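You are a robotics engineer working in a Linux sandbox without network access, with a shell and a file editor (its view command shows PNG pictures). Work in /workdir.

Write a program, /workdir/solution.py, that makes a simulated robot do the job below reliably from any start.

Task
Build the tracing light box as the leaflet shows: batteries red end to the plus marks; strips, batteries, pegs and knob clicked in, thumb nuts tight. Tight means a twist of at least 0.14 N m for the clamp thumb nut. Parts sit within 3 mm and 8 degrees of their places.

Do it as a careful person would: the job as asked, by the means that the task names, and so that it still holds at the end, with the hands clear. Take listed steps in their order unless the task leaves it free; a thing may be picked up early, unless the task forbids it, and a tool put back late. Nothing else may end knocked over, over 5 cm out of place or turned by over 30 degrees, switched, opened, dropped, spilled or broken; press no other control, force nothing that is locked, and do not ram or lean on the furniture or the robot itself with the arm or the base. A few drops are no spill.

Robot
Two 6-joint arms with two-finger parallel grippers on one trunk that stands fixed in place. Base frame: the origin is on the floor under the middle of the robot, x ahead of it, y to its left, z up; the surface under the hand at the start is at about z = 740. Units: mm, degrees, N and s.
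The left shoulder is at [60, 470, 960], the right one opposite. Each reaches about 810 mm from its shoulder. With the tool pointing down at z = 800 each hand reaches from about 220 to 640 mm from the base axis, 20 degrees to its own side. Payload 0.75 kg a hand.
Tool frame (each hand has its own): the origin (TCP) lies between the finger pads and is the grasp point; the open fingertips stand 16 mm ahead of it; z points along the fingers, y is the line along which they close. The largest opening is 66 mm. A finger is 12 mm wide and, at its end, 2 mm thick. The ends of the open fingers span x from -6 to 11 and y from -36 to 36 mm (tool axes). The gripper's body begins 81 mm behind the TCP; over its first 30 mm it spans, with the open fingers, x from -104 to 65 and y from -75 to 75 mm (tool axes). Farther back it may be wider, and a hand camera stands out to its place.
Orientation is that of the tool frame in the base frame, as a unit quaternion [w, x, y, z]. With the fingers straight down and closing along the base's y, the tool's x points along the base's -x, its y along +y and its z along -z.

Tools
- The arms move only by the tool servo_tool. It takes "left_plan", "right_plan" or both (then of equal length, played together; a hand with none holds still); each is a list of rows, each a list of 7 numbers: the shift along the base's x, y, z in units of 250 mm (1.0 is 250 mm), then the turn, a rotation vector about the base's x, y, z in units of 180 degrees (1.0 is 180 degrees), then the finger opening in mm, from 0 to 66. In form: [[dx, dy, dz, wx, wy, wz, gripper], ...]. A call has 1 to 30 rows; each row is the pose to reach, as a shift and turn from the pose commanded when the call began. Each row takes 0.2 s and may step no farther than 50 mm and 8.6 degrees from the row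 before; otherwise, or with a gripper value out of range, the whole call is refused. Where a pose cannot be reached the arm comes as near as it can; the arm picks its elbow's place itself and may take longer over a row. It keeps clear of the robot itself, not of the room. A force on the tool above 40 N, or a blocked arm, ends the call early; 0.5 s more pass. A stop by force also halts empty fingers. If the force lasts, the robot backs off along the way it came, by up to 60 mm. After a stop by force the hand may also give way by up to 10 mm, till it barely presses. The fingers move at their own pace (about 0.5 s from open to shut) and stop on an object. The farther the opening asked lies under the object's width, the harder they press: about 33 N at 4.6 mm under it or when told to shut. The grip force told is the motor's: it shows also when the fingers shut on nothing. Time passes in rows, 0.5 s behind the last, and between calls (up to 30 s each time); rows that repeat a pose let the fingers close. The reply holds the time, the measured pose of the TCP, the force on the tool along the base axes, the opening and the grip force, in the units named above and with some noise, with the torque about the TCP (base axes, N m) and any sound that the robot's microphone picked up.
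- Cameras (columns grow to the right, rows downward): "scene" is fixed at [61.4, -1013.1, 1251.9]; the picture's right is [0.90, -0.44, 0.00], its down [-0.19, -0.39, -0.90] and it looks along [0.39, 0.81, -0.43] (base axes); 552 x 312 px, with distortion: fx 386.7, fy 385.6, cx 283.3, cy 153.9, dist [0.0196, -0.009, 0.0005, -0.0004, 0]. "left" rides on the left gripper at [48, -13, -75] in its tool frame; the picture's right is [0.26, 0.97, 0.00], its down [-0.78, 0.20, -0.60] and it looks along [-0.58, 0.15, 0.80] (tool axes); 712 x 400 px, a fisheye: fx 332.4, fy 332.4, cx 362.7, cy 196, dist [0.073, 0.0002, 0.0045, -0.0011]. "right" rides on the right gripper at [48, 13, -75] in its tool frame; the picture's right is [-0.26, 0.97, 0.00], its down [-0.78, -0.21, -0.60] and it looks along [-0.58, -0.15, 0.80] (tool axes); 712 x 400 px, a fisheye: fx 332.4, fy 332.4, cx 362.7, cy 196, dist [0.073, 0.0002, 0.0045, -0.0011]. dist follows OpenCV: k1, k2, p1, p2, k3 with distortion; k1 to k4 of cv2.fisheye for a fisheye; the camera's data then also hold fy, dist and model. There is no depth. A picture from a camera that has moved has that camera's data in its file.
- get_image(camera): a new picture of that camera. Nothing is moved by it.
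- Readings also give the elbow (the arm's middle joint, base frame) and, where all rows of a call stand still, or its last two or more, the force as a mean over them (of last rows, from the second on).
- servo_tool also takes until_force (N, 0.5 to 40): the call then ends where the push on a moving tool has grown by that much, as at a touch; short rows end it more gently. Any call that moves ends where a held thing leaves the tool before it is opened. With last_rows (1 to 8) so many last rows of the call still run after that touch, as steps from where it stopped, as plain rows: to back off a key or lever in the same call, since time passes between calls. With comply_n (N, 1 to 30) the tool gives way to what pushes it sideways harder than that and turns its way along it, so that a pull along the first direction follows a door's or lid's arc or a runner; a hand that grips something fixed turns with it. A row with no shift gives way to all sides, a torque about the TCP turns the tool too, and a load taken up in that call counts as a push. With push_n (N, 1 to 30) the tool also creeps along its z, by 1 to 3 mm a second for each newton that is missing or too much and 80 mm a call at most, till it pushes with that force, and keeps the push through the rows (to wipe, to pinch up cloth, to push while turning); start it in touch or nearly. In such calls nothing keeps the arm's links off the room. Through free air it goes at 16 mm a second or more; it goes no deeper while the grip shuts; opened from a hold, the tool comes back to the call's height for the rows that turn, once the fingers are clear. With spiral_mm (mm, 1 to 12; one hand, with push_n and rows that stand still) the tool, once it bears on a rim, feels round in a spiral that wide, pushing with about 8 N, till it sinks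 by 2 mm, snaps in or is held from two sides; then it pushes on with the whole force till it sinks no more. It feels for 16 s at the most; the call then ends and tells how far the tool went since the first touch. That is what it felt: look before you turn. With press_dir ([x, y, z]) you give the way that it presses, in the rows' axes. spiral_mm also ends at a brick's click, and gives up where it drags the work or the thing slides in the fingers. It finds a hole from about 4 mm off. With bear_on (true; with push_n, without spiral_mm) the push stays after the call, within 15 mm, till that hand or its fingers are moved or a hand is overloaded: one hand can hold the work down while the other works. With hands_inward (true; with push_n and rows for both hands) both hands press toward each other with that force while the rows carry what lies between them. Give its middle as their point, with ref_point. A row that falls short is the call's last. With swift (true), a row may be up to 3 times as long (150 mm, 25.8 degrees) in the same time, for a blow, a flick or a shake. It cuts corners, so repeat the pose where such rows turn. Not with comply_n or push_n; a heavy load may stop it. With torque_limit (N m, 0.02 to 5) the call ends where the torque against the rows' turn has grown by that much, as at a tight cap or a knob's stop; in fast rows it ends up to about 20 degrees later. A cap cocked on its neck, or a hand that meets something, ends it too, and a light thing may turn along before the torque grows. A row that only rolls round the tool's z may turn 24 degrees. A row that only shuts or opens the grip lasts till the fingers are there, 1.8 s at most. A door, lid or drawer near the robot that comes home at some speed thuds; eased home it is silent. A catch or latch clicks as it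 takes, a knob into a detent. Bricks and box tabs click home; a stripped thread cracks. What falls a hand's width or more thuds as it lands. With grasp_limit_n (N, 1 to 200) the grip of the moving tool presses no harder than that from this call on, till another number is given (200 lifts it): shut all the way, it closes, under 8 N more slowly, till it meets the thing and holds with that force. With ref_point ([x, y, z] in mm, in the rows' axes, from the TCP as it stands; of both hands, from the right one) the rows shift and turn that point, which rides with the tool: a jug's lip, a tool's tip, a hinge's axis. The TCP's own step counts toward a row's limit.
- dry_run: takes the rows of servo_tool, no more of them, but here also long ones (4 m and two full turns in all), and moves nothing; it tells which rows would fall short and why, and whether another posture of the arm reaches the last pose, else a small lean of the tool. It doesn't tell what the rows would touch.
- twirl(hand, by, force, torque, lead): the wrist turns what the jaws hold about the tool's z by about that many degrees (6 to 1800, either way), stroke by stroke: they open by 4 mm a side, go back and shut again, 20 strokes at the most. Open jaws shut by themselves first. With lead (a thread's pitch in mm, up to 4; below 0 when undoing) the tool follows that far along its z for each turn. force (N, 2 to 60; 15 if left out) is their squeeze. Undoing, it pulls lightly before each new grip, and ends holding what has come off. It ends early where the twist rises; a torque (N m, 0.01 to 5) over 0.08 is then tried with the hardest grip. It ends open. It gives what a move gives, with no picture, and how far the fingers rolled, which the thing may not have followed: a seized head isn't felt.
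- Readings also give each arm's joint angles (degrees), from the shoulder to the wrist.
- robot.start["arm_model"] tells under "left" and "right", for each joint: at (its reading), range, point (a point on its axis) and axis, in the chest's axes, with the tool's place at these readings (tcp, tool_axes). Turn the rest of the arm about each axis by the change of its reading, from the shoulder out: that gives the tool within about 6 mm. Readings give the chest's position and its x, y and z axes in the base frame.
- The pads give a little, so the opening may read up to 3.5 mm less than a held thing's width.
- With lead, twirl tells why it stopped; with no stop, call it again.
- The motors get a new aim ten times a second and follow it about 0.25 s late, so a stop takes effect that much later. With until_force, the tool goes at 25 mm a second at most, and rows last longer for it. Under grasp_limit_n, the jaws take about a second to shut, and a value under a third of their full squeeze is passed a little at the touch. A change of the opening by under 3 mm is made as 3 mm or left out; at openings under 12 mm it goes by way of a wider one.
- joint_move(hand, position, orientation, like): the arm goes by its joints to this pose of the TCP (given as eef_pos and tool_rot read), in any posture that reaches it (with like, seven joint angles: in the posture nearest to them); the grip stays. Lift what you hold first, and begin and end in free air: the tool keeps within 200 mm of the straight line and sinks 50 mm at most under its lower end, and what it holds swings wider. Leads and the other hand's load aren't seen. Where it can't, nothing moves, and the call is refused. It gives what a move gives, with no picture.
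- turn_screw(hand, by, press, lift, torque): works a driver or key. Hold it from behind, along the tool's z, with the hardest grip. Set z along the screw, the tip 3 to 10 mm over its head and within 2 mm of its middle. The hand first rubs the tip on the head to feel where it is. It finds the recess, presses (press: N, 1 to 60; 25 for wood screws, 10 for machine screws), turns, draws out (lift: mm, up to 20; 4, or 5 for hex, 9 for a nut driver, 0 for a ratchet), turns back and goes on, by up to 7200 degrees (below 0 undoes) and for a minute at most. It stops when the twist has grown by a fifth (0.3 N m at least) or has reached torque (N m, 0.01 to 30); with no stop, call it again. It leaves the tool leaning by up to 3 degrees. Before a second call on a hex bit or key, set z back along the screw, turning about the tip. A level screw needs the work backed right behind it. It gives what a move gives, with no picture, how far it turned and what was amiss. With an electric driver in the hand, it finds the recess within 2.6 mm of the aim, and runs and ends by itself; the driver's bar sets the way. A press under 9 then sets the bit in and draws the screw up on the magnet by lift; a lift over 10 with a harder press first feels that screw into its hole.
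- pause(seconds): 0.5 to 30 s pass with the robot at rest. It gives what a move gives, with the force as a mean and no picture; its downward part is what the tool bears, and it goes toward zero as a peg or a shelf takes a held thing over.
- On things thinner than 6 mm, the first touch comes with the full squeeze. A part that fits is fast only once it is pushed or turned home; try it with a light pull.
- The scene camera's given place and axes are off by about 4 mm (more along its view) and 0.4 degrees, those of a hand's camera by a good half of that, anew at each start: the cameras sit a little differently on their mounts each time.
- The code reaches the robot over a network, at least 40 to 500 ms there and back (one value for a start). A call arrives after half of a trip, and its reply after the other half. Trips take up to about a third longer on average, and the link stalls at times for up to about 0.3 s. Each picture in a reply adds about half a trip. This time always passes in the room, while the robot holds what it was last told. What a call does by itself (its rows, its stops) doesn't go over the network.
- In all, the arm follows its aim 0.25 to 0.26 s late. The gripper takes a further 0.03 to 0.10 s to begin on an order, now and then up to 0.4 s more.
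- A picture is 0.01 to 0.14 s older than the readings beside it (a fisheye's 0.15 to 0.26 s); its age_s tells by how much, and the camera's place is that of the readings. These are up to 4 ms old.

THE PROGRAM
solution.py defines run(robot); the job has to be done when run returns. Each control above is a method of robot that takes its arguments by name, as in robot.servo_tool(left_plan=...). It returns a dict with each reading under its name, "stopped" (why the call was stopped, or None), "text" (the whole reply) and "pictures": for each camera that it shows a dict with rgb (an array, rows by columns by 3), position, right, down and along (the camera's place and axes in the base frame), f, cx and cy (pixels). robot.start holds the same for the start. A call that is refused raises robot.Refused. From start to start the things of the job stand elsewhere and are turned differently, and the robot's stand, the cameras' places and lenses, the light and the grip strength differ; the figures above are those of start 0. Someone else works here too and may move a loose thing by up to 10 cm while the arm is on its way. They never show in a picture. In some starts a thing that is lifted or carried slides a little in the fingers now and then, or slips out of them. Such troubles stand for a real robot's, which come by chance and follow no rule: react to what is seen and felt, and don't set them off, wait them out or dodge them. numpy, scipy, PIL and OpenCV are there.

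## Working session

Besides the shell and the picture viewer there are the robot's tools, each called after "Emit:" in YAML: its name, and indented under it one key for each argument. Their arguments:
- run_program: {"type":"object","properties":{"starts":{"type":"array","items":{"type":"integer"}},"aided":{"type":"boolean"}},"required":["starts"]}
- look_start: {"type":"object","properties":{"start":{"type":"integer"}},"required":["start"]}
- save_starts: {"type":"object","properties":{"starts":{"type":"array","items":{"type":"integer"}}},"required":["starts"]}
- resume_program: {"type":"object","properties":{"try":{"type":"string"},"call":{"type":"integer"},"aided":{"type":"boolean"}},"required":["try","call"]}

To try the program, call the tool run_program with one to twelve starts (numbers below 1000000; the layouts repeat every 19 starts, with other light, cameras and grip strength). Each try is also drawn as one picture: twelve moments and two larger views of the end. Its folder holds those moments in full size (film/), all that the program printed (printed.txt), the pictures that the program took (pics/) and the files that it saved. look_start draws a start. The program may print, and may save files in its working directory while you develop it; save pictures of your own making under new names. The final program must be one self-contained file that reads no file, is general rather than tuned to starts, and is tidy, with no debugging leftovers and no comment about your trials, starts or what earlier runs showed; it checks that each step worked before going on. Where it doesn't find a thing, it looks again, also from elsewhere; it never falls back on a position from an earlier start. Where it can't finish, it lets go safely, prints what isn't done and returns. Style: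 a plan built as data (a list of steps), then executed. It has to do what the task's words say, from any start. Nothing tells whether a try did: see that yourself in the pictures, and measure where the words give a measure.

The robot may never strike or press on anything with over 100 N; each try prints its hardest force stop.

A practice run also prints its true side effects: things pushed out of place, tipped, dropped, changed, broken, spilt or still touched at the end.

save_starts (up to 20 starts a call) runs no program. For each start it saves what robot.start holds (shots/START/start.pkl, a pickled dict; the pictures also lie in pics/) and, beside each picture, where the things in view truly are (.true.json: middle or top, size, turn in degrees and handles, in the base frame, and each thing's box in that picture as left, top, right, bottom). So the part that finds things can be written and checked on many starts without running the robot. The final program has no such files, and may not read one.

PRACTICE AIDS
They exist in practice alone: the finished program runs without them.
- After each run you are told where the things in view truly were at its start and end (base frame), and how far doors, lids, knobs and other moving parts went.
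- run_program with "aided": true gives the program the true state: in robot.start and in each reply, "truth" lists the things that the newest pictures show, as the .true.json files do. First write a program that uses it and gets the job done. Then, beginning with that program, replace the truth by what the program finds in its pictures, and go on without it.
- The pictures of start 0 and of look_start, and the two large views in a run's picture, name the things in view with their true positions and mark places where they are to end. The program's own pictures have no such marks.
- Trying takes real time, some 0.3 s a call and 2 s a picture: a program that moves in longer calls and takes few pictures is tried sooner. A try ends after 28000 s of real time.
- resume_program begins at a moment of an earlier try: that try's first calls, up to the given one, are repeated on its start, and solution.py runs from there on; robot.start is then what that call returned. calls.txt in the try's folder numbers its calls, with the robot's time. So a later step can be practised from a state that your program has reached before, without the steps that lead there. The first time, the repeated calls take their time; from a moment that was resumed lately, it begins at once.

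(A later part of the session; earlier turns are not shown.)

View /workdir/v/a.png

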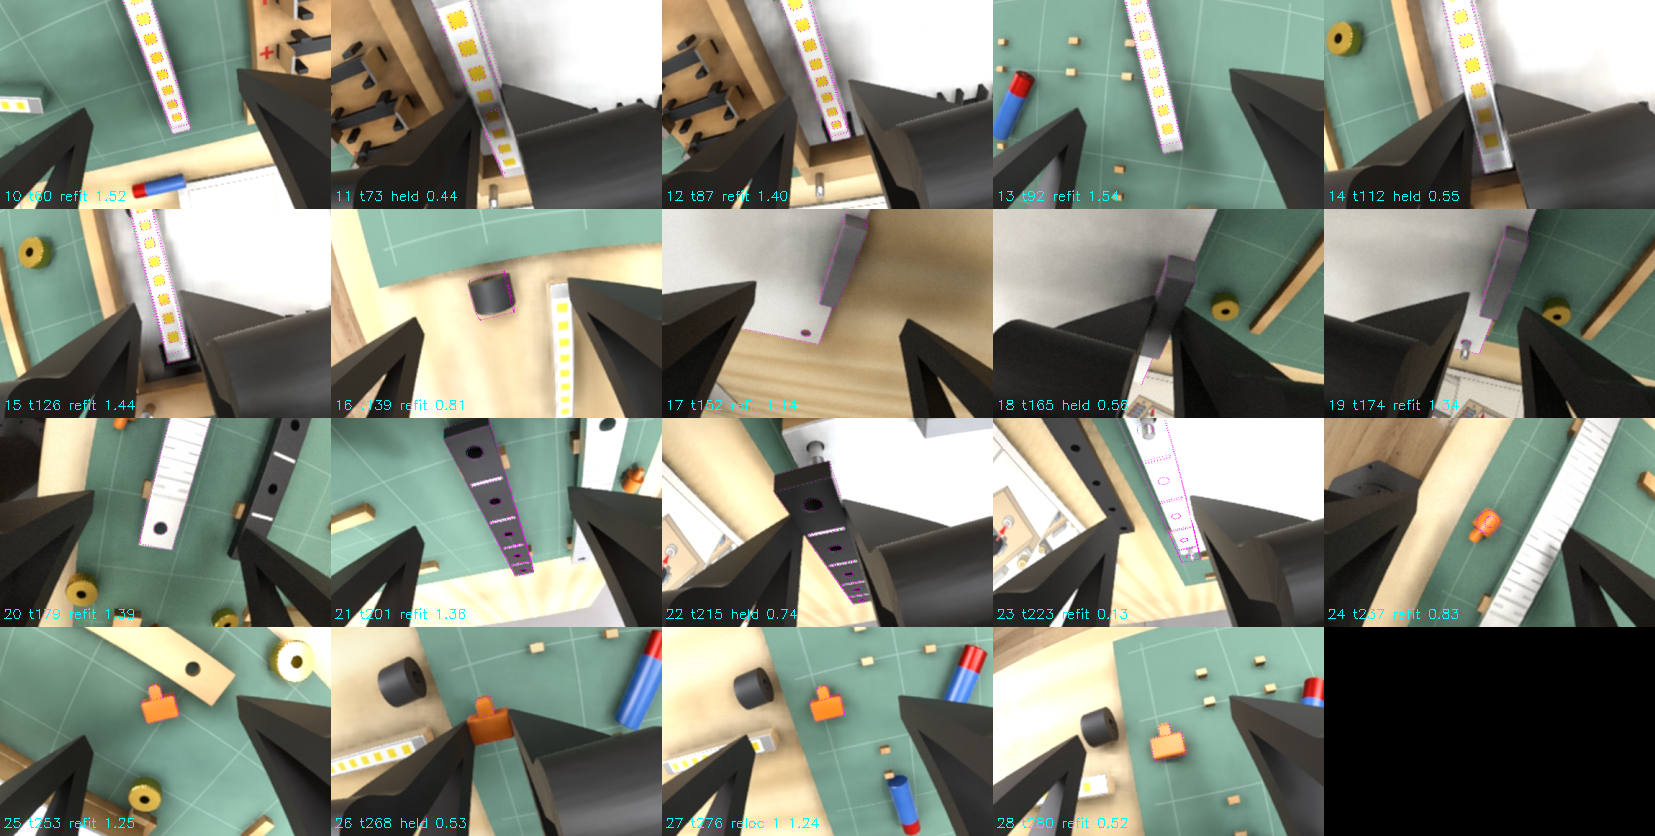

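```bash
cd /workdir && ls -la . src dev runs && wc -l src/*
```

```text
.:
total 69240
drwxr-xr-x 10 agent agent     4096 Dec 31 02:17 .
drwxr-xr-x 22 root  root      4096 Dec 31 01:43 ..
-rw-r--r--  1 agent agent 70665169 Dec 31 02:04 C0.pkl
-rw-r--r--  1 agent agent     1992 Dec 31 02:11 P.json
drwxr-xr-x  2 agent agent     4096 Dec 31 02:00 __pycache__
-rw-r--r--  1 agent agent     5406 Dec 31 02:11 boxfit.py
-rw-r--r--  1 agent agent      342 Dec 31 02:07 build.py
drwxr-xr-x  2 agent agent     4096 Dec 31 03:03 dev
-rw-r--r--  1 agent agent     2184 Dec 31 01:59 ex.py
-rw-r--r--  1 agent agent     4701 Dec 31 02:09 fing.py
-rw-r--r--  1 agent agent     2738 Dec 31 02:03 geo.py
-rw-r--r--  1 agent agent     2867 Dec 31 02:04 grid.py
-rw-r--r--  1 agent agent      757 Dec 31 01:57 kin0.py
-rw-r--r--  1 agent agent     2340 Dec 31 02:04 kinfit.py
-rw-r--r--  1 agent agent     1786 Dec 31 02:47 lib.py
-rw-r--r--  1 agent agent      777 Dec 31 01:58 mont.py
-rw-r--r--  1 agent agent      537 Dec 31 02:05 o1.py
drwxr-xr-x  2 agent agent     4096 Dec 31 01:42 pics
-rw-r--r--  1 agent agent    10328 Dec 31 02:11 poses.pkl
-rwxr-xr-x  1 agent agent       72 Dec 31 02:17 py
drwxr-xr-x 16 agent agent     4096 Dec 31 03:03 runs
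drwxr-xr-x 21 agent agent     4096 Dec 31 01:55 shots
-rw-r--r--  1 agent agent    93572 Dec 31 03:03 solution.py
drwxr-xr-x  2 agent agent     4096 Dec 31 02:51 src
drwxr-xr-x  3 agent agent     4096 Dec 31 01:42 start0
-rw-r--r--  1 agent agent     1158 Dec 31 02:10 t1.py
-rw-r--r--  1 agent agent      352 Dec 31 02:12 t2.py
-rw-r--r--  1 agent agent      461 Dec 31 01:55 tt.py
-rw-r--r--  1 agent agent      613 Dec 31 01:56 tt2.py
drwxr-xr-x  2 agent agent     4096 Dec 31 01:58 v
-rw-r--r--  1 agent agent     1841 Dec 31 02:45 zoom.py

dev:
total 92
drwxr-xr-x  2 agent agent 4096 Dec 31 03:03 .
drwxr-xr-x 10 agent agent 4096 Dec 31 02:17 ..
-rw-r--r--  1 agent agent  480 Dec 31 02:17 an1.py
-rw-r--r--  1 agent agent  228 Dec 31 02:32 an2.py
-rw-r--r--  1 agent agent 1011 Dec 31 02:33 an3.py
-rw-r--r--  1 agent agent  623 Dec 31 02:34 col.py
-rw-r--r--  1 agent agent 4037 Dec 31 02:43 dimfit.py
-rw-r--r--  1 agent agent 1716 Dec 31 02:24 e1.py
-rw-r--r--  1 agent agent  938 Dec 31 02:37 e2.py
-rw-r--r--  1 agent agent 2725 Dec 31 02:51 e3.py
-rw-r--r--  1 agent agent  848 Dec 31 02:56 e4.py
-rw-r--r--  1 agent agent 2146 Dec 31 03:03 e5.py
-rw-r--r--  1 agent agent 3752 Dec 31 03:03 harness.py
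-rw-r--r--  1 agent agent 1631 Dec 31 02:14 id1.py
-rw-r--r--  1 agent agent  341 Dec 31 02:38 off.py
-rw-r--r--  1 agent agent  767 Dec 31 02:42 parts0.py
-rw-r--r--  1 agent agent  491 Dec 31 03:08 sheet.py
-rw-r--r--  1 agent agent 1364 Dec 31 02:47 t_det.py
-rw-r--r--  1 agent agent 1400 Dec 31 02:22 t_find.py
-rw-r--r--  1 agent agent 1380 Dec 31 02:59 t_plan.py
-rw-r--r--  1 agent agent  969 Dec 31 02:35 tt3.py
-rw-r--r--  1 agent agent  153 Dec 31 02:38 z1.py
-rw-r--r--  1 agent agent  483 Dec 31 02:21 z2.py

runs:
total 64
drwxr-xr-x 16 agent agent 4096 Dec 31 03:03 .
drwxr-xr-x 10 agent agent 4096 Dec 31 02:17 ..
drwxr-xr-x  3 agent agent 4096 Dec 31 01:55 002_start1
drwxr-xr-x  4 agent agent 4096 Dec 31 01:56 003_start0
drwxr-xr-x  4 agent agent 4096 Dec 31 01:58 004_start0
drwxr-xr-x  4 agent agent 4096 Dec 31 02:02 005_start0
drwxr-xr-x  4 agent agent 4096 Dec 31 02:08 006_start0
drwxr-xr-x  4 agent agent 4096 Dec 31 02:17 007_start0
drwxr-xr-x  4 agent agent 4096 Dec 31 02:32 008_start0
drwxr-xr-x  4 agent agent 4096 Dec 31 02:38 009_start14
drwxr-xr-x  4 agent agent 4096 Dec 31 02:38 009_start2
drwxr-xr-x  4 agent agent 4096 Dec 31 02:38 009_start3
drwxr-xr-x  4 agent agent 4096 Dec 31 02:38 009_start5
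drwxr-xr-x  4 agent agent 4096 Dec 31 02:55 010_start0
drwxr-xr-x  4 agent agent 4096 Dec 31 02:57 011_start2
drwxr-xr-x  4 agent agent 4096 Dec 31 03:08 012_start0

src:
total 116
drwxr-xr-x  2 agent agent  4096 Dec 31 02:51 .
drwxr-xr-x 10 agent agent  4096 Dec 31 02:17 ..
-rw-r--r--  1 agent agent  2007 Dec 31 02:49 a_base.py
-rw-r--r--  1 agent agent  7109 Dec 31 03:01 b_shape.py
-rw-r--r--  1 agent agent  5688 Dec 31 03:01 c_arm.py
-rw-r--r--  1 agent agent 10004 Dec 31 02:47 d_see.py
-rw-r--r--  1 agent agent  7480 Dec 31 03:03 e_things.py
-rw-r--r--  1 agent agent  6564 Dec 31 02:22 f_rig.py
-rw-r--r--  1 agent agent  9056 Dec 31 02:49 g_arm.py
-rw-r--r--  1 agent agent 14828 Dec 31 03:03 i_find.py
-rw-r--r--  1 agent agent 12371 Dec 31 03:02 j_plan.py
-rw-r--r--  1 agent agent  7772 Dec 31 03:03 k_world.py
-rw-r--r--  1 agent agent  4771 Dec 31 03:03 l_hands.py
   83 src/a_base.py
  130 src/b_shape.py
  112 src/c_arm.py
  189 src/d_see.py
  132 src/e_things.py
  119 src/f_rig.py
  167 src/g_arm.py
  252 src/i_find.py
  235 src/j_plan.py
  151 src/k_world.py
  101 src/l_hands.py
 1671 total
```

```bash
cd /workdir && cat src/a_base.py src/b_shape.py src/c_arm.py
```

```text
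import itertools
from dataclasses import dataclass, field
from functools import cache

import cv2
import numpy as np
from scipy import ndimage
from scipy.spatial import ConvexHull
from scipy.spatial.transform import Rotation

# ----------------------------------------------------------------------------------------------
# Rigid motions (4 x 4 matrices; mm and degrees)
# ----------------------------------------------------------------------------------------------

X, Y, Z = np.eye(3)


class Trouble(Exception):
    """A step did not work out."""


def norm(v):
    return float(np.linalg.norm(v))


def unit(v):
    v = np.asarray(v, float)
    return v / np.maximum(np.linalg.norm(v, axis=-1, keepdims=True), 1e-12)


def rot(axis, degrees):
    return turn_matrix(unit(axis) * degrees)


def turn_matrix(vector):
    return cv2.Rodrigues(np.radians(np.asarray(vector, float)))[0]


def turn_vector(matrix):
    return np.degrees(Rotation.from_matrix(matrix[:3, :3]).as_rotvec())


def pose(place=(0, 0, 0), axes=np.eye(3)):
    T = np.eye(4)
    T[:3, :3], T[:3, 3] = axes, place
    return T


def inv(T):
    return pose(-T[:3, :3].T @ T[:3, 3], T[:3, :3].T)


def apply(T, points):
    return np.asarray(points, float) @ T[:3, :3].T + T[:3, 3]


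def moved(T, step):
    """T shifted by step[:3] and turned about its own origin by step[3:], in the outer axes."""
    return pose(T[:3, 3] + step[:3], turn_matrix(step[3:]) @ T[:3, :3])


def shifted(T, shift):
    return pose(T[:3, 3] + shift, T[:3, :3])


def gap(A, B):
    """The step that takes A to B."""
    return np.r_[B[:3, 3] - A[:3, 3], turn_vector(B[:3, :3] @ A[:3, :3].T)]


def angle(a, b):
    return float(np.degrees(np.arccos(np.clip(unit(a) @ unit(b), -1, 1))))


def heading(v):
    return float(np.degrees(np.arctan2(v[1], v[0])))


def frame(z, x):
    """Axes with the given z, and with x as near to the given one as can be."""
    z = unit(z)
    y = unit(np.cross(z, x))
    return np.column_stack([np.cross(y, z), y, z])
# ----------------------------------------------------------------------------------------------
# Shapes made of blocks and rods
# ----------------------------------------------------------------------------------------------

COLOURS = dict(mat=(95, 145, 120), wood=(225, 175, 115), table=(240, 215, 165), white=(240, 240, 238),
               black=(48, 48, 52), steel=(165, 160, 155), brass=(185, 155, 50), blue=(60, 100, 200),
               red=(185, 35, 35), orange=(230, 120, 50), grey=(130, 130, 136), led=(240, 220, 70),
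               hole=(14, 14, 14), alloy=(205, 207, 210))
PAINT = {name: i for i, name in enumerate(COLOURS)}
PALETTE = np.array(list(COLOURS.values()), float)


def block(xs, ys, zs, paint, axes=np.eye(3)):
    ends = np.array([xs, ys, zs], float)
    return False, ends.mean(1), np.abs(ends[:, 1] - ends[:, 0]) / 2, axes, PAINT[paint]


def rod(x, y, zs, radius, paint):
    return True, np.array([x, y, np.mean(zs)]), np.array([radius, radius, abs(zs[1] - zs[0]) / 2]), np.eye(3), PAINT[paint]


def span(middle, width):
    return middle - width / 2, middle + width / 2


class Shape:
    """Solids in a frame of their own, with points on their edges and on their skin."""

    def __init__(self, solids, step=1.5):
        self.solids = solids
        self.round, self.middle, self.half, self.axes, self.paint = (np.array(a) for a in zip(*solids))
        marks = []
        for k, (is_round, _, half, _, _) in enumerate(solids):
            if is_round:
                a = np.linspace(0, 2 * np.pi, max(12, int(2 * np.pi * half[0] / min(step, 1.0))), endpoint=False)
                for end in (-1, 1):
                    marks += [(k, np.cos(t), np.sin(t), end, -np.sin(t), np.cos(t), 0) for t in a]
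                continue
            for i in np.flatnonzero(half > 0.7):
                count = int(np.clip(2 * half[i] / step, 1, 260))
                for s, t in itertools.product((-1, 1), repeat=2):
                    marks += [(k, *np.roll([u, s, t], i), *np.eye(3)[i])
                              for u in (np.arange(count) + 0.5) / count * 2 - 1]
        self.marks = np.array(marks)
        rims = self.marks[self.round[self.marks[:, 0].astype(int)]]
        marks = np.vstack([self.marks] + [rims * (1, 1, 1, f, 1, 1, 1) for f in (0.2, 0.6)])
        skin = self.points(marks[:, 0].astype(int), marks[:, 1:4])
        self.low, self.high = skin.min(0), skin.max(0)
        self.size = float(np.linalg.norm(skin, axis=1).max())
        self.skin = skin[np.unique(np.round(skin / max(2.5, self.size / 20)), axis=0, return_index=True)[1]]

    def edges(self, eye):
        """Solid, scaled place and direction of points on the edges and outlines seen from eye."""
        marks = [self.marks]
        for k in np.flatnonzero(self.round & (self.half[:, 2] > 1.2)):
            e = (eye - self.middle[k]) @ self.axes[k]
            if np.hypot(e[0], e[1]) > 1.2 * self.half[k, 0]:
                spread = np.arccos(self.half[k, 0] / np.hypot(e[0], e[1]))
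                count = int(2 * self.half[k, 2])
                for a in np.arctan2(e[1], e[0]) + np.array([-spread, spread]):
                    marks.append([(k, np.cos(a), np.sin(a), u, 0, 0, 1)
                                  for u in (np.arange(count) + 0.5) / count * 2 - 1])
        marks = np.vstack(marks)
        k = marks[:, 0].astype(int)
        return k, marks[:, 1:4], np.einsum("nij,nj->ni", self.axes[k], marks[:, 4:])

    def points(self, k, scaled):
        return self.middle[k] + np.einsum("nij,nj->ni", self.axes[k], scaled * self.half[k])


class Scene:
    """Shapes at their poses, for rays and distances."""

    def __init__(self, bodies):
        self.first = np.cumsum([0] + [len(shape.round) for shape, _ in bodies])
        self.body = np.repeat(np.arange(len(bodies)), np.diff(self.first))
        self.round = np.concatenate([shape.round for shape, _ in bodies])
        self.half = np.concatenate([shape.half for shape, _ in bodies])
        self.paint = np.concatenate([shape.paint for shape, _ in bodies])
        self.middle = np.concatenate([apply(T, shape.middle) for shape, T in bodies])
        self.axes = np.concatenate([T[:3, :3] @ shape.axes for shape, T in bodies])
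        self.radius = np.linalg.norm(self.half, axis=1)
        self.extent = np.einsum("kij,kj->ki", np.abs(self.axes), self.half)

    def cast(self, eye, rays):
        """Depth, solid (-1 for none) and surface normal where the rays first hit."""
        to = self.middle - eye
        ray, k = np.nonzero((to * to).sum(1) - (rays @ to.T) ** 2 < self.radius ** 2)
        o = np.einsum("ki,kij->kj", -to, self.axes)[k]
        d = np.einsum("ni,nij->nj", rays[ray], self.axes[k]) + 1e-12
        t = np.stack([(-self.half[k] - o) / d, (self.half[k] - o) / d])
        near, far = t.min(0), t.max(0)
        is_round = self.round[k]
        a, b = (d[:, :2] ** 2).sum(1), (o[:, :2] * d[:, :2]).sum(1)
        root = b * b - a * ((o[:, :2] ** 2).sum(1) - self.half[k, 0] ** 2)
        near[is_round, 0] = np.where(root > 0, (-b - np.sqrt(np.abs(root))) / a, np.inf)[is_round]
        far[is_round, 0] = ((-b + np.sqrt(np.abs(root))) / a)[is_round]
        near[is_round, 1], far[is_round, 1] = -np.inf, np.inf
        enter = near.max(1)
        hits = np.flatnonzero((enter < far.min(1)) & (enter > 0))
        hits = hits[np.argsort(-enter[hits])]
        face = near[hits].argmax(1)
        local = -np.sign(d[hits]) * np.eye(3)[face]
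        wall = is_round[hits] & (face == 0)
        local[wall] = unit((o + d * np.minimum(enter, 1e6)[:, None])[hits][wall] * (1, 1, 0))
        depth, solid, normal = np.full(len(rays), 1e6), np.full(len(rays), -1), np.tile(Z, (len(rays), 1))
        depth[ray[hits]], solid[ray[hits]] = enter[hits], k[hits]
        normal[ray[hits]] = np.einsum("nij,nj->ni", self.axes[k[hits]], local)
        return depth, solid, normal

    def looks(self, solid, normal):
        """The colours expected of those hits."""
        paint = np.where(solid < 0, PAINT["table"], self.paint[solid])
        return paint, PALETTE[paint] * (0.72 + 0.28 * np.maximum(normal[:, 2:], -0.5))

    def distance(self, points, within=25.0):
        """Each point's distance to the nearest solid (negative inside), capped at within."""
        low, high = self.middle - self.extent - within, self.middle + self.extent + within
        near = np.flatnonzero(((low < points.max(0)) & (high > points.min(0))).all(1))
        boxed = [(points[:, axis, None] > low[near, axis]) & (points[:, axis, None] < high[near, axis]) for axis in range(3)]
        i, k = np.nonzero(boxed[0] & boxed[1] & boxed[2])
        k = near[k]
        local = np.einsum("ni,nij->nj", points[i] - self.middle[k], self.axes[k])
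        out = np.abs(local) - self.half[k]
        is_round = self.round[k]
        out[is_round, 0] = (np.hypot(local[:, 0], local[:, 1]) - self.half[k, 0])[is_round]
        out[is_round, 1] = -1e3
        result = np.full(len(points), within)
        np.minimum.at(result, i, np.linalg.norm(np.maximum(out, 0), axis=1) + np.minimum(out.max(1), 0))
        return result
# ----------------------------------------------------------------------------------------------
# The arms and the grippers
# ----------------------------------------------------------------------------------------------

SIDE = dict(left=-1, right=1)
UPPER_ARM, FOREARM, WRIST_TO_TCP = np.array([59.55, 0, 300]), 300.0, 199.8
JOINT_LOW = np.array([-175, -104, 11.3, -175, -105, -175])
JOINT_HIGH = np.array([175, 70, 152, 175, 126, 175])
TRUNK = Shape([block((-100, 170), (-800, 800), (500, 950), "black")], 100)
DOWN = np.diag([-1.0, 1.0, -1.0])
TIP = np.array([3.8, 0, 16])
FINGER_EDGES = np.array([[(-1.0, 0, 16), (-21, 5.44, -40)], [(-1, 0, 15.75), (8, 0.15, 16.2)],
                         [(8.58, 2.1, 16), (17.94, 21.47, -30)]])


def shoulder(side):
    return np.array([60.0, -470.0 * SIDE[side], 960.0])


def links(side, joints):
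    """Tool pose, elbow, wrist and the six joint axes for these joint angles."""
    s = SIDE[side]
    waist = rot(Z, s * joints[0])
    upper = waist @ rot(Y, joints[1])
    fore = upper @ rot(Y, joints[2])
    rolled = fore @ rot(Z, s * joints[3])
    tool = rolled @ rot(Y, joints[4]) @ rot(Z, s * joints[5])
    elbow = shoulder(side) + upper @ UPPER_ARM
    wrist = elbow + FOREARM * fore[:, 2]
    axes = np.array([s * Z, waist[:, 1], waist[:, 1], s * fore[:, 2], rolled[:, 1], s * tool[:, 2]])
    return pose(wrist + WRIST_TO_TCP * tool[:, 2], tool), elbow, wrist, axes


def jacobian(side, joints):
    """The tool's step (mm, degrees) for one degree of each joint."""
    tool, elbow, wrist, axes = links(side, joints)
    pivots = np.array([shoulder(side), shoulder(side), elbow, wrist, wrist, wrist])
    return np.vstack([np.radians(np.cross(axes, tool[:3, 3] - pivots)).T, axes.T])


def postures(side, tools):
    """For tool poses: the joint angles with the elbow up, and the distance from the shoulder to the wrist."""
    s, upper = SIDE[side], norm(UPPER_ARM)
    w = tools[..., :3, 3] - WRIST_TO_TCP * tools[..., :3, 2] - shoulder(side)
    stretch = np.linalg.norm(w, axis=-1)
    bend = np.arccos(np.clip((stretch ** 2 - upper ** 2 - FOREARM ** 2) / (2 * upper * FOREARM), -1, 1))
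    waist, crank = np.arctan2(w[..., 1], w[..., 0]), np.arctan2(UPPER_ARM[0], UPPER_ARM[2])
    lean = np.arctan2(np.hypot(w[..., 0], w[..., 1]), w[..., 2]) - np.arctan2(FOREARM * np.sin(bend), upper + FOREARM * np.cos(bend))
    cw, sw, cl, sl = (f(a)[..., None] for a in (waist, lean + bend) for f in (np.cos, np.sin))
    ahead, across, up = cw * tools[..., 0, :3] + sw * tools[..., 1, :3], cw * tools[..., 1, :3] - sw * tools[..., 0, :3], tools[..., 2, :3]
    under, along = cl * ahead - sl * up, sl * ahead + cl * up
    return np.degrees(np.stack([s * waist, lean - crank, bend + crank, s * np.arctan2(across[..., 2], under[..., 2]),
                                np.arccos(np.clip(along[..., 2], -1, 1)), s * np.arctan2(along[..., 1], -along[..., 0])], -1)), stretch


def camera_mount(side):
    s = SIDE[side]
    axes = np.array([[-0.256 * s, -0.7756, -0.577], [0.9667, -0.2052 * s, -0.153 * s], [0, -0.597, 0.8022]])
    u, _, v = np.linalg.svd(axes)
    return pose((48, 12.7 * s, -75.4), u @ v)


def finger_rings(depths):
    """The corners of the finger on the tool's +y side, when shut, at these distances behind its tip."""
    d = np.asarray(depths, float)[:, None]
    back, front, inner, outer = -1 - 0.357 * d, 8.6 + 0.205 * d, 0.097 * d, np.minimum(2.1 + 0.42 * d, 25.5)
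    return np.stack([np.c_[x, y, 16 - d] for x, y in ((back, inner), (front, inner), (front, outer), (back, outer))], 1)


def knuckle():
    a = np.radians(np.arange(-90, 91, 15))
    return np.array([(x, y, z) for x, z in zip(19.5 + 11 * np.cos(a), -52 + 11 * np.sin(a)) for y in (6, 12, 19, 25.5)])


def both_fingers(points, opening):
    one = points.reshape(-1, 3) + (0, opening / 2, 0)
    return one, one * (1, -1, 1)


def finger_mask(picture, mount, opening):
    """Where the picture is free of the hand's own fingers."""
    base = np.array([(x, y, z) for x in np.linspace(-25, 22, 9) for y in (6, 17, 29) for z in (-50, -60, -68, -75)])
    mask = np.zeros(picture.rgb.shape[:2], np.uint8)
    for piece in (finger_rings(np.linspace(0, 30, 6)), finger_rings(np.linspace(30, 66, 6)), knuckle(), base):
        for points in both_fingers(piece, opening):
            cv2.fillConvexPoly(mask, cv2.convexHull(np.round(picture.pixel(apply(inv(mount), points))).astype(np.int32)), 1)
    return cv2.dilate(mask, np.ones((7, 7), np.uint8)) == 0


def skin(xs, ys, zs, step=9.0):
    axes = [np.linspace(a, b, int(abs(b - a) / step) + 2) for a, b in (xs, ys, zs)]
    return np.array([p for p in itertools.product(*axes) if any(v in ends for v, ends in zip(p, (xs, ys, zs)))])


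def _finger_skin():
    rings = finger_rings([0, 2, 4, 6.5, 9, 12, 16, 21, 27, 34, 42, 51, 60, 70])
    sides = [rings + (np.roll(rings, -1, 1) - rings) * u for u in (0, 0.25, 0.5, 0.75)]
    return np.vstack([np.reshape(sides, (-1, 3)), knuckle()[::3]])


FINGER_SKIN = _finger_skin()
BODY_SKIN = np.vstack([skin((-32, 24), (-75, 75), (-81, -115)), skin((-28, 28), (-26, 26), (-115, -215), 16),
                       skin((-104, -50), (-24, 24), (-105, -155), 12), skin((42, 65), (-24, 24), (-73, -97))])
BODY_CORNERS = BODY_SKIN[ConvexHull(BODY_SKIN).vertices]
BODY_MARGIN = 4.0


def hand_room(scene, tool, opening, within=25.0):
    """How near the gripper comes to the scene at a tool pose; its body counts as a little larger."""
    fingers = np.vstack(both_fingers(FINGER_SKIN, opening))
    return min(scene.distance(apply(tool, fingers), within).min(),
               scene.distance(apply(tool, BODY_SKIN), within + BODY_MARGIN).min() - BODY_MARGIN)
```

```bash
cd /workdir && cat src/d_see.py src/e_things.py
```

```text
# ----------------------------------------------------------------------------------------------
# Pictures, and fitting shapes to the edges in them
# ----------------------------------------------------------------------------------------------

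class Picture:
    """One fisheye picture. self.pose is the camera's pose as best known."""

    def __init__(self, data):
        self.rgb = np.asarray(data["rgb"])
        self.image = cv2.GaussianBlur(self.rgb.astype(np.float32), (0, 0), 0.7)
        self.focal = np.array([data["f"], data.get("fy", data["f"])], float)
        self.centre = np.array([data["cx"], data["cy"]], float)
        self.lens = np.array(data["dist"], float)
        u, _, v = np.linalg.svd(np.column_stack([data["right"], data["down"], data["along"]]))
        self.told = pose(data["position"], u @ v)
        self.pose = self.told
        self.free = np.ones(self.rgb.shape[:2], bool)
        self.paints = None

    def _bend(self, theta):
        t, k = theta * theta, self.lens
        return 1 + t * (k[0] + t * (k[1] + t * (k[2] + t * k[3])))

    def pixel(self, q):
        """Pixels of points given in the camera's frame."""
        r = np.hypot(q[..., 0], q[..., 1]) + 1e-12
        theta = np.minimum(np.arctan2(r, q[..., 2]), 1.7)
        return q[..., :2] * (theta * self._bend(theta) / r)[..., None] * self.focal + self.centre

    def project(self, points):
        return self.pixel((np.asarray(points, float) - self.pose[:3, 3]) @ self.pose[:3, :3])

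    def rays(self, pixels):
        m = (np.asarray(pixels, float) - self.centre) / self.focal
        theta = r = np.linalg.norm(m, axis=-1) + 1e-12
        for _ in range(6):
            theta = r / self._bend(theta)
        return np.concatenate([m * (np.sin(theta) / r)[..., None], np.cos(theta)[..., None]], -1) @ self.pose[:3, :3].T

    def on_level(self, pixels, height):
        rays = self.rays(pixels)
        return self.pose[:3, 3] + rays * ((height - self.pose[2, 3]) / np.minimum(rays[..., 2], -1e-3))[..., None]

    def shows(self, pixels, border=2):
        """Whether the pixels lie in the picture and not on the hand's own fingers."""
        rows, columns = self.free.shape
        u, v = np.round(pixels[..., 0]).astype(int), np.round(pixels[..., 1]).astype(int)
        inside = (u >= border) & (u < columns - border) & (v >= border) & (v < rows - border)
        return inside & self.free[np.clip(v, 0, rows - 1), np.clip(u, 0, columns - 1)]

    def colours(self, pixels):
        pixels = np.asarray(pixels, np.float32)
        if not pixels.size:
            return np.zeros(pixels.shape[:-1] + (3,))
        grid = pixels.reshape(len(pixels), -1, 2)
        found = cv2.remap(self.image, grid[..., 0], grid[..., 1], cv2.INTER_CUBIC, borderMode=cv2.BORDER_REPLICATE)
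        return found.reshape(pixels.shape[:-1] + (3,))


class Edges:
    """Points on the visible edges of one body of a scene, and the edges found near each in a picture."""

    PEAKS = 4

    def __init__(self, picture, bodies, index, reach, lines=None, spacing=4):
        self.picture = picture
        shape, T = bodies[index]
        scene, eye = Scene(bodies), picture.pose[:3, 3]
        solid, scaled, tangent = shape.edges(apply(inv(T), eye))
        local = shape.points(solid, scaled)
        if lines is not None:
            local, tangent = np.vstack([local, lines[0]]), np.vstack([tangent, lines[1]])
            solid, scaled = np.r_[solid, np.full(len(lines[0]), -1)], np.vstack([scaled, lines[0]])
        points = apply(T, local)
        pixels = picture.project(points)
        keep = np.flatnonzero(picture.shows(pixels))
        run = picture.project(points[keep] + 0.2 * tangent[keep] @ T[:3, :3].T) - pixels[keep]
        normal = unit(run)[:, ::-1] * (1, -1)
        cell = np.c_[pixels[keep] // spacing, solid[keep], np.round(normal * 1.5)].astype(np.int64)
        first = np.unique(cell @ (1, 1000, 10 ** 6, 10 ** 10, 10 ** 11), return_index=True)[1]
        keep, normal = keep[first], normal[first]
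        points, pixels, solid = points[keep], pixels[keep], solid[keep]
        line = solid < 0
        distance = np.linalg.norm(points - eye, axis=1)
        sides = []
        for side in (-1, 1):
            depth, hit, facing = scene.cast(eye, picture.rays(pixels + side * normal * np.where(line, 3, 1.3)[:, None]))
            sides.append((depth, hit, *scene.looks(hit, facing)))
        (_, hit0, paint0, colour0), (_, hit1, paint1, colour1) = sides
        own = solid + scene.first[index]
        hidden = scene.cast(eye, unit(points - eye))[0] < distance - 0.6
        change = colour1 - colour0
        strong = np.linalg.norm(change, axis=1) > 28
        shiny = (paint0 == PAINT["steel"]) | (paint1 == PAINT["steel"])
        step_edge = ((hit0 == own) | (hit1 == own)) & strong & ~shiny
        good = ~hidden & np.where(line, (paint0 == PAINT["mat"]) & (paint1 == PAINT["mat"]), step_edge)
        self.local, self.solid, self.scaled = local[keep][good], solid[good], scaled[keep][good]
        self.pixels, self.normal, self.line = pixels[good], normal[good], line[good]
        self.crease = (paint0 == paint1)[good] & ~self.line
        self._search(colour0[good], colour1[good], reach)

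    def _search(self, before, after, reach):
        steps = np.arange(-reach - 3, reach + 3.01, 0.5)
        pixels = self.pixels[:, None] + steps[:, None] * self.normal[:, None]
        seen = self.picture.colours(pixels)
        change = seen[:, 7:-3] - seen[:, 3:-7]
        size = np.linalg.norm(change, axis=2)
        level = seen[:, 5:-5].mean(2) + 25
        along = np.einsum("nsc,nc->ns", change, unit(after - before))
        hue = [np.linalg.norm(chroma(found) - chroma(wanted)[:, None], axis=2)
               for found, wanted in ((seen[:, :-10], before), (seen[:, 10:], after))]
        tinted = np.linalg.norm(chroma(after) - chroma(before), axis=1) > 0.15
        turned = tinted[:, None] & (np.einsum("nsc,nc->ns", chroma(seen[:, 10:]) - chroma(seen[:, :-10]),
                                              unit(chroma(after) - chroma(before))) > 0.08)
        response = np.where(turned | self.crease[:, None], size, np.maximum(along, 0))
        quality = np.minimum(response / level / 0.22, 1) * np.exp(-(hue[0] ** 2 + hue[1] ** 2) / 0.1)
        quality[self.crease] *= 0.6
        grey = seen.mean(2)
        ridge = grey[:, 5:-5] - (grey[:, :-10] + grey[:, 10:]) / 2
        lopsided = np.abs(grey[:, :-10] - grey[:, 10:])
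        response[self.line] = ridge[self.line]
        quality[self.line] = (np.clip((ridge - 0.5 * lopsided) / level / 0.035, 0, 1)
                              * np.exp(-(hue[0] ** 2 + hue[1] ** 2) / 0.05))[self.line]
        quality *= self.picture.shows(pixels[:, 5:-5])
        left, middle, right = response[:, :-2], response[:, 1:-1], response[:, 2:]
        wide = ndimage.maximum_filter1d(response, 7, axis=1)[:, 1:-1]
        score = np.where(middle >= wide, quality[:, 1:-1], 0)
        offset = steps[6:-6] + 0.25 * np.clip((left - right) / np.minimum(left - 2 * middle + right, -1e-6), -1, 1)
        best = np.argsort(-score, axis=1)[:, :self.PEAKS]
        self.offset, self.quality = np.take_along_axis(offset, best, 1), np.take_along_axis(score, best, 1)

    def across(self, T):
        """How far across the edge each point moves when the body has the pose T."""
        return ((self.picture.project(apply(T, self.local)) - self.pixels) * self.normal).sum(1)

    def slopes(self, T):
        here = self.across(T)
        return np.column_stack([(self.across(moved(T, 0.01 * e)) - here) / 0.01 for e in np.eye(6)])


def chroma(rgb):
    return (rgb + 12) / (rgb + 12).sum(-1, keepdims=True) * np.sqrt(3)


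def settle(slopes, offset, quality, stiffness, pull, starts, scales):
    """From each start, the step that best lays the points on found edges; the best of them, with its information."""
    x = starts
    for scale in scales:
        miss = offset - (x @ slopes.T)[..., None]
        like = quality * np.exp(-0.5 * (miss / scale) ** 2)
        share = like / (like.sum(2, keepdims=True) + 0.15)
        weight = share.sum(2) / (scale ** 2 * 3)
        aim = (share * offset).sum(2) / (scale ** 2 * 3)
        information = (slopes.T * weight[:, None]) @ slopes
        x = np.linalg.solve(information + stiffness, (aim @ slopes + stiffness @ pull)[..., None])[..., 0]
    miss = offset - (x @ slopes.T)[..., None]
    like = (quality * np.exp(-0.5 * (miss / max(scales[-1], 0.9)) ** 2)).max(2)
    best = np.argmax(like.sum(1) - 0.5 * np.einsum("ki,ij,kj->k", x - pull, stiffness, x - pull))
    return x[best], information[best], like[best]


@dataclass
class Fit:
    pose: np.ndarray
    match: float
    count: int
    information: np.ndarray
    edges: list = field(default_factory=list)


def fit_body(views, shape, guess, spread, reaches=(10, 4), lines=None, tries=24):
    """Fits a shape to views, each a picture with the other bodies in it. spread: the guess's 6 x 6 covariance."""
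    stiffness, T = np.linalg.inv(spread), guess
    chance = np.random.default_rng(0)
    fit = Fit(guess, 0.0, 0, np.zeros((6, 6)))
    for n, reach in enumerate(reaches):
        found = [Edges(picture, [(shape, T)] + others, 0, reach, lines, 4 if reach < 12 else 7)
                 for picture, others in views]
        if sum(len(e.local) for e in found) < 8:
            return Fit(guess, 0.0, 0, np.zeros((6, 6)))
        starts = np.zeros((1, 6))
        if n == 0:
            starts = np.vstack([starts, chance.multivariate_normal(np.zeros(6), spread, tries)])
        scales = np.r_[np.geomspace(max(reach / 3, 1.2), 1.0, 6), 0.7, 0.6]
        step, information, like = settle(np.vstack([e.slopes(T) for e in found]), np.vstack([e.offset for e in found]),
                                         np.vstack([e.quality for e in found]), stiffness, gap(T, guess), starts, scales)
        T = moved(T, step)
        fit = Fit(T, float(like.mean()), len(like), information, found)
    return fit
# ----------------------------------------------------------------------------------------------
# The kit. All places are in the board's frame: on the mat, under the middle of the four studs
# ----------------------------------------------------------------------------------------------

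TABLE_LEVEL = -9.0
MAT_X, MAT_Y = (-225, 105), (-410, 330)
STUDS = [(70, -78), (70, 78), (-70, -78), (-70, 78)]
HOLDERS_X, HOLDERS_Y, SHAFT_X = (-26, 4, 34, 64), -135, -59
POCKETS_Y = (-58, -29, 0, 29, 58)
RACK_X = -185
WALL_TOP, STUD_TOP = 29.6, 47.5
BOTH = (-1, 1)


def board_solids():
    parts = [block(MAT_X, MAT_Y, (-2, 0), "mat"), block(MAT_X, MAT_Y, (TABLE_LEVEL, -2), "wood"),
             block((-80, 80), (-175, 90), (0, 10), "wood"), block((-60, 60), (-82, 82), (9, 10.3), "white"),
             rod(SHAFT_X, HOLDERS_Y, (10, 16), 8, "alloy"), rod(SHAFT_X, HOLDERS_Y, (16, 26), 3, "steel"),
             block(span(RACK_X, 20), (-75, 75), (0, 8.8), "wood")]
    parts += [rod(RACK_X, y, (8.3, 8.85), 3.4, "hole") for y in (-56, 0, 56)]
    parts += [rod(x, y, (WALL_TOP, STUD_TOP), 2.8, "steel") for x, y in STUDS]
    for s in BOTH:
        parts += [block((s * 60, s * 80), (-90, 90), (10, WALL_TOP), "wood"),
                  block((-60, 60), (s * 82, s * 90), (10, WALL_TOP), "wood"),
                  block(span(10.3, 100), span(225 + s * 50, 9.8), (0, 7.5), "wood")]
        parts += [block(span(x, 25.3), span(225 + s * 60, 9.5), (0, 7.5), "wood") for x in (-180, -120)]
        for y in POCKETS_Y:
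            parts += [block((s * 49, s * 53), span(y, 18.6), (10, 18.6), "black")]
            parts += [block((s * 38, s * 49), (y + t * 7, y + t * 9.3), (10, 17.8), "black") for t in BOTH]
        for y, t in ((-175.7, -1), (90.7, 1)):
            parts += [block((s * 80.7, s * 86.6), (y - t * 14, y + t * 5.9), (0, 7.7), "wood"),
                      block((s * 66.7, s * 80.7), (y, y + t * 5.9), (0, 7.7), "wood")]
        parts += [block(span(x + s * 9.5, 4.4), span(y + t * 18, 4.4), (0, 4.7), "wood")
                  for x in (-170, -95) for y in (-245, -340.3) for t in BOTH]
    for x in HOLDERS_X:
        parts += [block(span(x, 8), span(HOLDERS_Y, 54), (10, 13.4), "black"),
                  block(span(x, 8), span(-169.4, 2), (10, 10.2), "red"),
                  block(span(x, 2), span(-169.4, 8), (10, 10.2), "red")]
        for s in BOTH:
            parts += [block(span(x, 12), (HOLDERS_Y + s * 26, HOLDERS_Y + s * 29), (10, 28), "steel")]
            parts += [block((x + t * 7.6, x + t * 10.3), span(HOLDERS_Y + s * 18, 5.6), (10, 20.9), "black") for t in BOTH]
    return parts


def grid_lines():
    marks = [(x, y, 0, 0, 1, 0) for x in np.arange(-210.2, 100, 50) for y in np.arange(-405, 315, 2.0)]
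    marks += [(x, y, 0, 1, 0, 0) for y in np.arange(-390.2, 315, 50) for x in np.arange(-220, 100, 2.0)]
    return np.split(np.array(marks), 2, axis=1)


BOARD, GRID, HERE = Shape(board_solids()), grid_lines(), np.eye(4)
FITTINGS = Shape(BOARD.solids[2:], 50)
TABLE = Shape([block((-250, 600), (-900, 900), (TABLE_LEVEL - 30, TABLE_LEVEL), "table")], 50)


def level(points):
    """The height of the bare mat or table at these places."""
    x, y = np.moveaxis(np.asarray(points)[..., :2], -1, 0)
    return np.where((x > MAT_X[0]) & (x < MAT_X[1]) & (y > MAT_Y[0]) & (y < MAT_Y[1]), 0.0, TABLE_LEVEL)


@dataclass
class Kind:
    """A sort of part. Its frame has z up when it is built in; a battery's z points to its red end."""
    shape: Shape
    paints: tuple         # those it is told by
    rests: list           # how it can lie: axes, and the turn about the vertical after which it looks the same
    pinches: list         # how it can be held: the line of the jaws, the width, the middle, and a cost
    twins: list           # the turns in its own frame that leave it as good as it was
    round: bool = False
    raised: float = 0.0   # by the blocks that it is laid out on


def drilled(x, y, zs, radius):
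    return rod(x, y, (zs[0] - 0.02, zs[1] + 0.02), radius, "hole")


def bar(paint, ticks, holes):
    return Shape([block((-10, 10), (-90, 90), (-4, 4), paint)] + [drilled(0, y, (-4, 4), r) for y, r in holes]
                 + [block((-8, 8), span(y, 2), (3.9, 4.03), "white") for y in ticks])


def along(line, width, direction, offsets, cost_per_mm=0.0, cost=0.0):
    return [(line, width, direction * offset, cost + cost_per_mm * abs(offset)) for offset in offsets]


UP, SIDEWAYS, UPSIDE_DOWN, ROLLED = np.eye(3), rot(Y, 90), rot(X, 180), rot(X, 90)
HALF_TURNS, SPINS = [UP, rot(Z, 180)], [rot(Z, a) for a in np.arange(0, 360, 10)]
BAR_PINCHES = along(X, 20, Y, (0, -30, 30, -48, 48, -64, 64), 0.012)
KINDS = {
    "panel": Kind(Shape([block((-80, 80), (-90, 90), (-2, 2), "white")]
                        + [block((-24.8, 24.8), (s * 80, s * 90), (2, 14), "grey") for s in BOTH]
                        + [drilled(x, y, (-2, 2), 3.5) for x, y in STUDS]),
                  ("white", "grey"), [(UP, 180)], [(Y, 10, np.array([0, s * 85, 7]), 0) for s in BOTH], HALF_TURNS, raised=7.5),
    "scale bar": Kind(bar("white", [], [(-78, 3.55), (78, 3.55)]), ("white",), [(UP, 180)], BAR_PINCHES, HALF_TURNS, raised=7.5),
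    "peg bar": Kind(bar("black", (-58, -20, 20, 58), [(-78, 3.55), (78, 3.55), (-40, 3.3), (0, 3.3), (40, 3.3)]),
                    ("black",), [(UP, 180)], BAR_PINCHES, HALF_TURNS, raised=7.5),
    "battery": Kind(Shape([rod(0, 0, (-24.8, 11.2), 6.9, "blue"), rod(0, 0, (11.2, 24), 6.95, "red")]),
                    ("blue", "red"), [(SIDEWAYS, 360)], along(X, 14, Z, (0,)), SPINS, True),
    "strip": Kind(Shape([block((-47.8, 47.8), (-5.85, 5.85), (-6.3, 6.2), "alloy"), block((-43, 43), (-5.2, 5.2), (6, 6.3), "white")]
                        + [block(span(x, 5), (-2.5, 2.5), (6, 6.5), "led") for x in np.arange(-35, 36, 10)]),
                  ("white", "led"), [(UP, 180), (ROLLED, 360), (UPSIDE_DOWN, 180)],
                  along(Y, 12, X, (0, -20, 20), 0.05) + along(Z, 13, X, (0, -25, 25), 0.02), HALF_TURNS),
    "nut": Kind(Shape([rod(0, 0, (-6.3, 6.3), 10.3, "brass"), drilled(0, 0, (-6.3, 6.3), 3.1)]),
                ("brass",), [(UP, 0), (SIDEWAYS, 180)], along(X, 21, Z, (0,)) + along(Z, 13, Z, (0,)),
                SPINS + [UPSIDE_DOWN @ spin for spin in SPINS], True),
    "round peg": Kind(Shape([rod(0, 0, (-5.9, 5.9), 5.9, "orange"), rod(0, 0, (-12.5, -5.9), 2.8, "orange")]),
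                      ("orange",), [(SIDEWAYS, 360), (UPSIDE_DOWN, 0)], along(X, 12, Z, (0,)) + along(X, 6, Z, (-9.5,), cost=3), SPINS, True),
    "flat peg": Kind(Shape([block((-3.5, 3.5), (-8.8, 8.8), (-5.9, 5.9), "orange"), block((-2.6, 2.6), (-2.9, 2.9), (-12.7, -5.9), "orange")]),
                     ("orange",), [(SIDEWAYS, 360), (ROLLED, 360), (UPSIDE_DOWN, 180)],
                     along(Y, 18, Z, (0,)) + along(X, 7, Z, (0,)) + along(Y, 6, Z, (-9.5,), cost=3) + along(X, 5.5, Z, (-9.5,), cost=3),
                     HALF_TURNS),
    "knob": Kind(Shape([rod(0, 0, (-9, 9), 11, "black"), drilled(0, 0, (-9, 3), 3.4)]),
                 ("black",), [(UP, 0), (UPSIDE_DOWN, 0), (SIDEWAYS, 360)],
                 along(X, 22, Z, (0,)) + along(Z, 18, Z, (0,), cost=0.5), SPINS, True),
}


@dataclass(eq=False)
class Thing:
    name: str
    pose: np.ndarray
    worth: float      # how sure the pictures are of it
    built_in: bool = False

    @property
    def kind(self):
        return KINDS[self.name]

    @property
    def shape(self):
        return self.kind.shape
```

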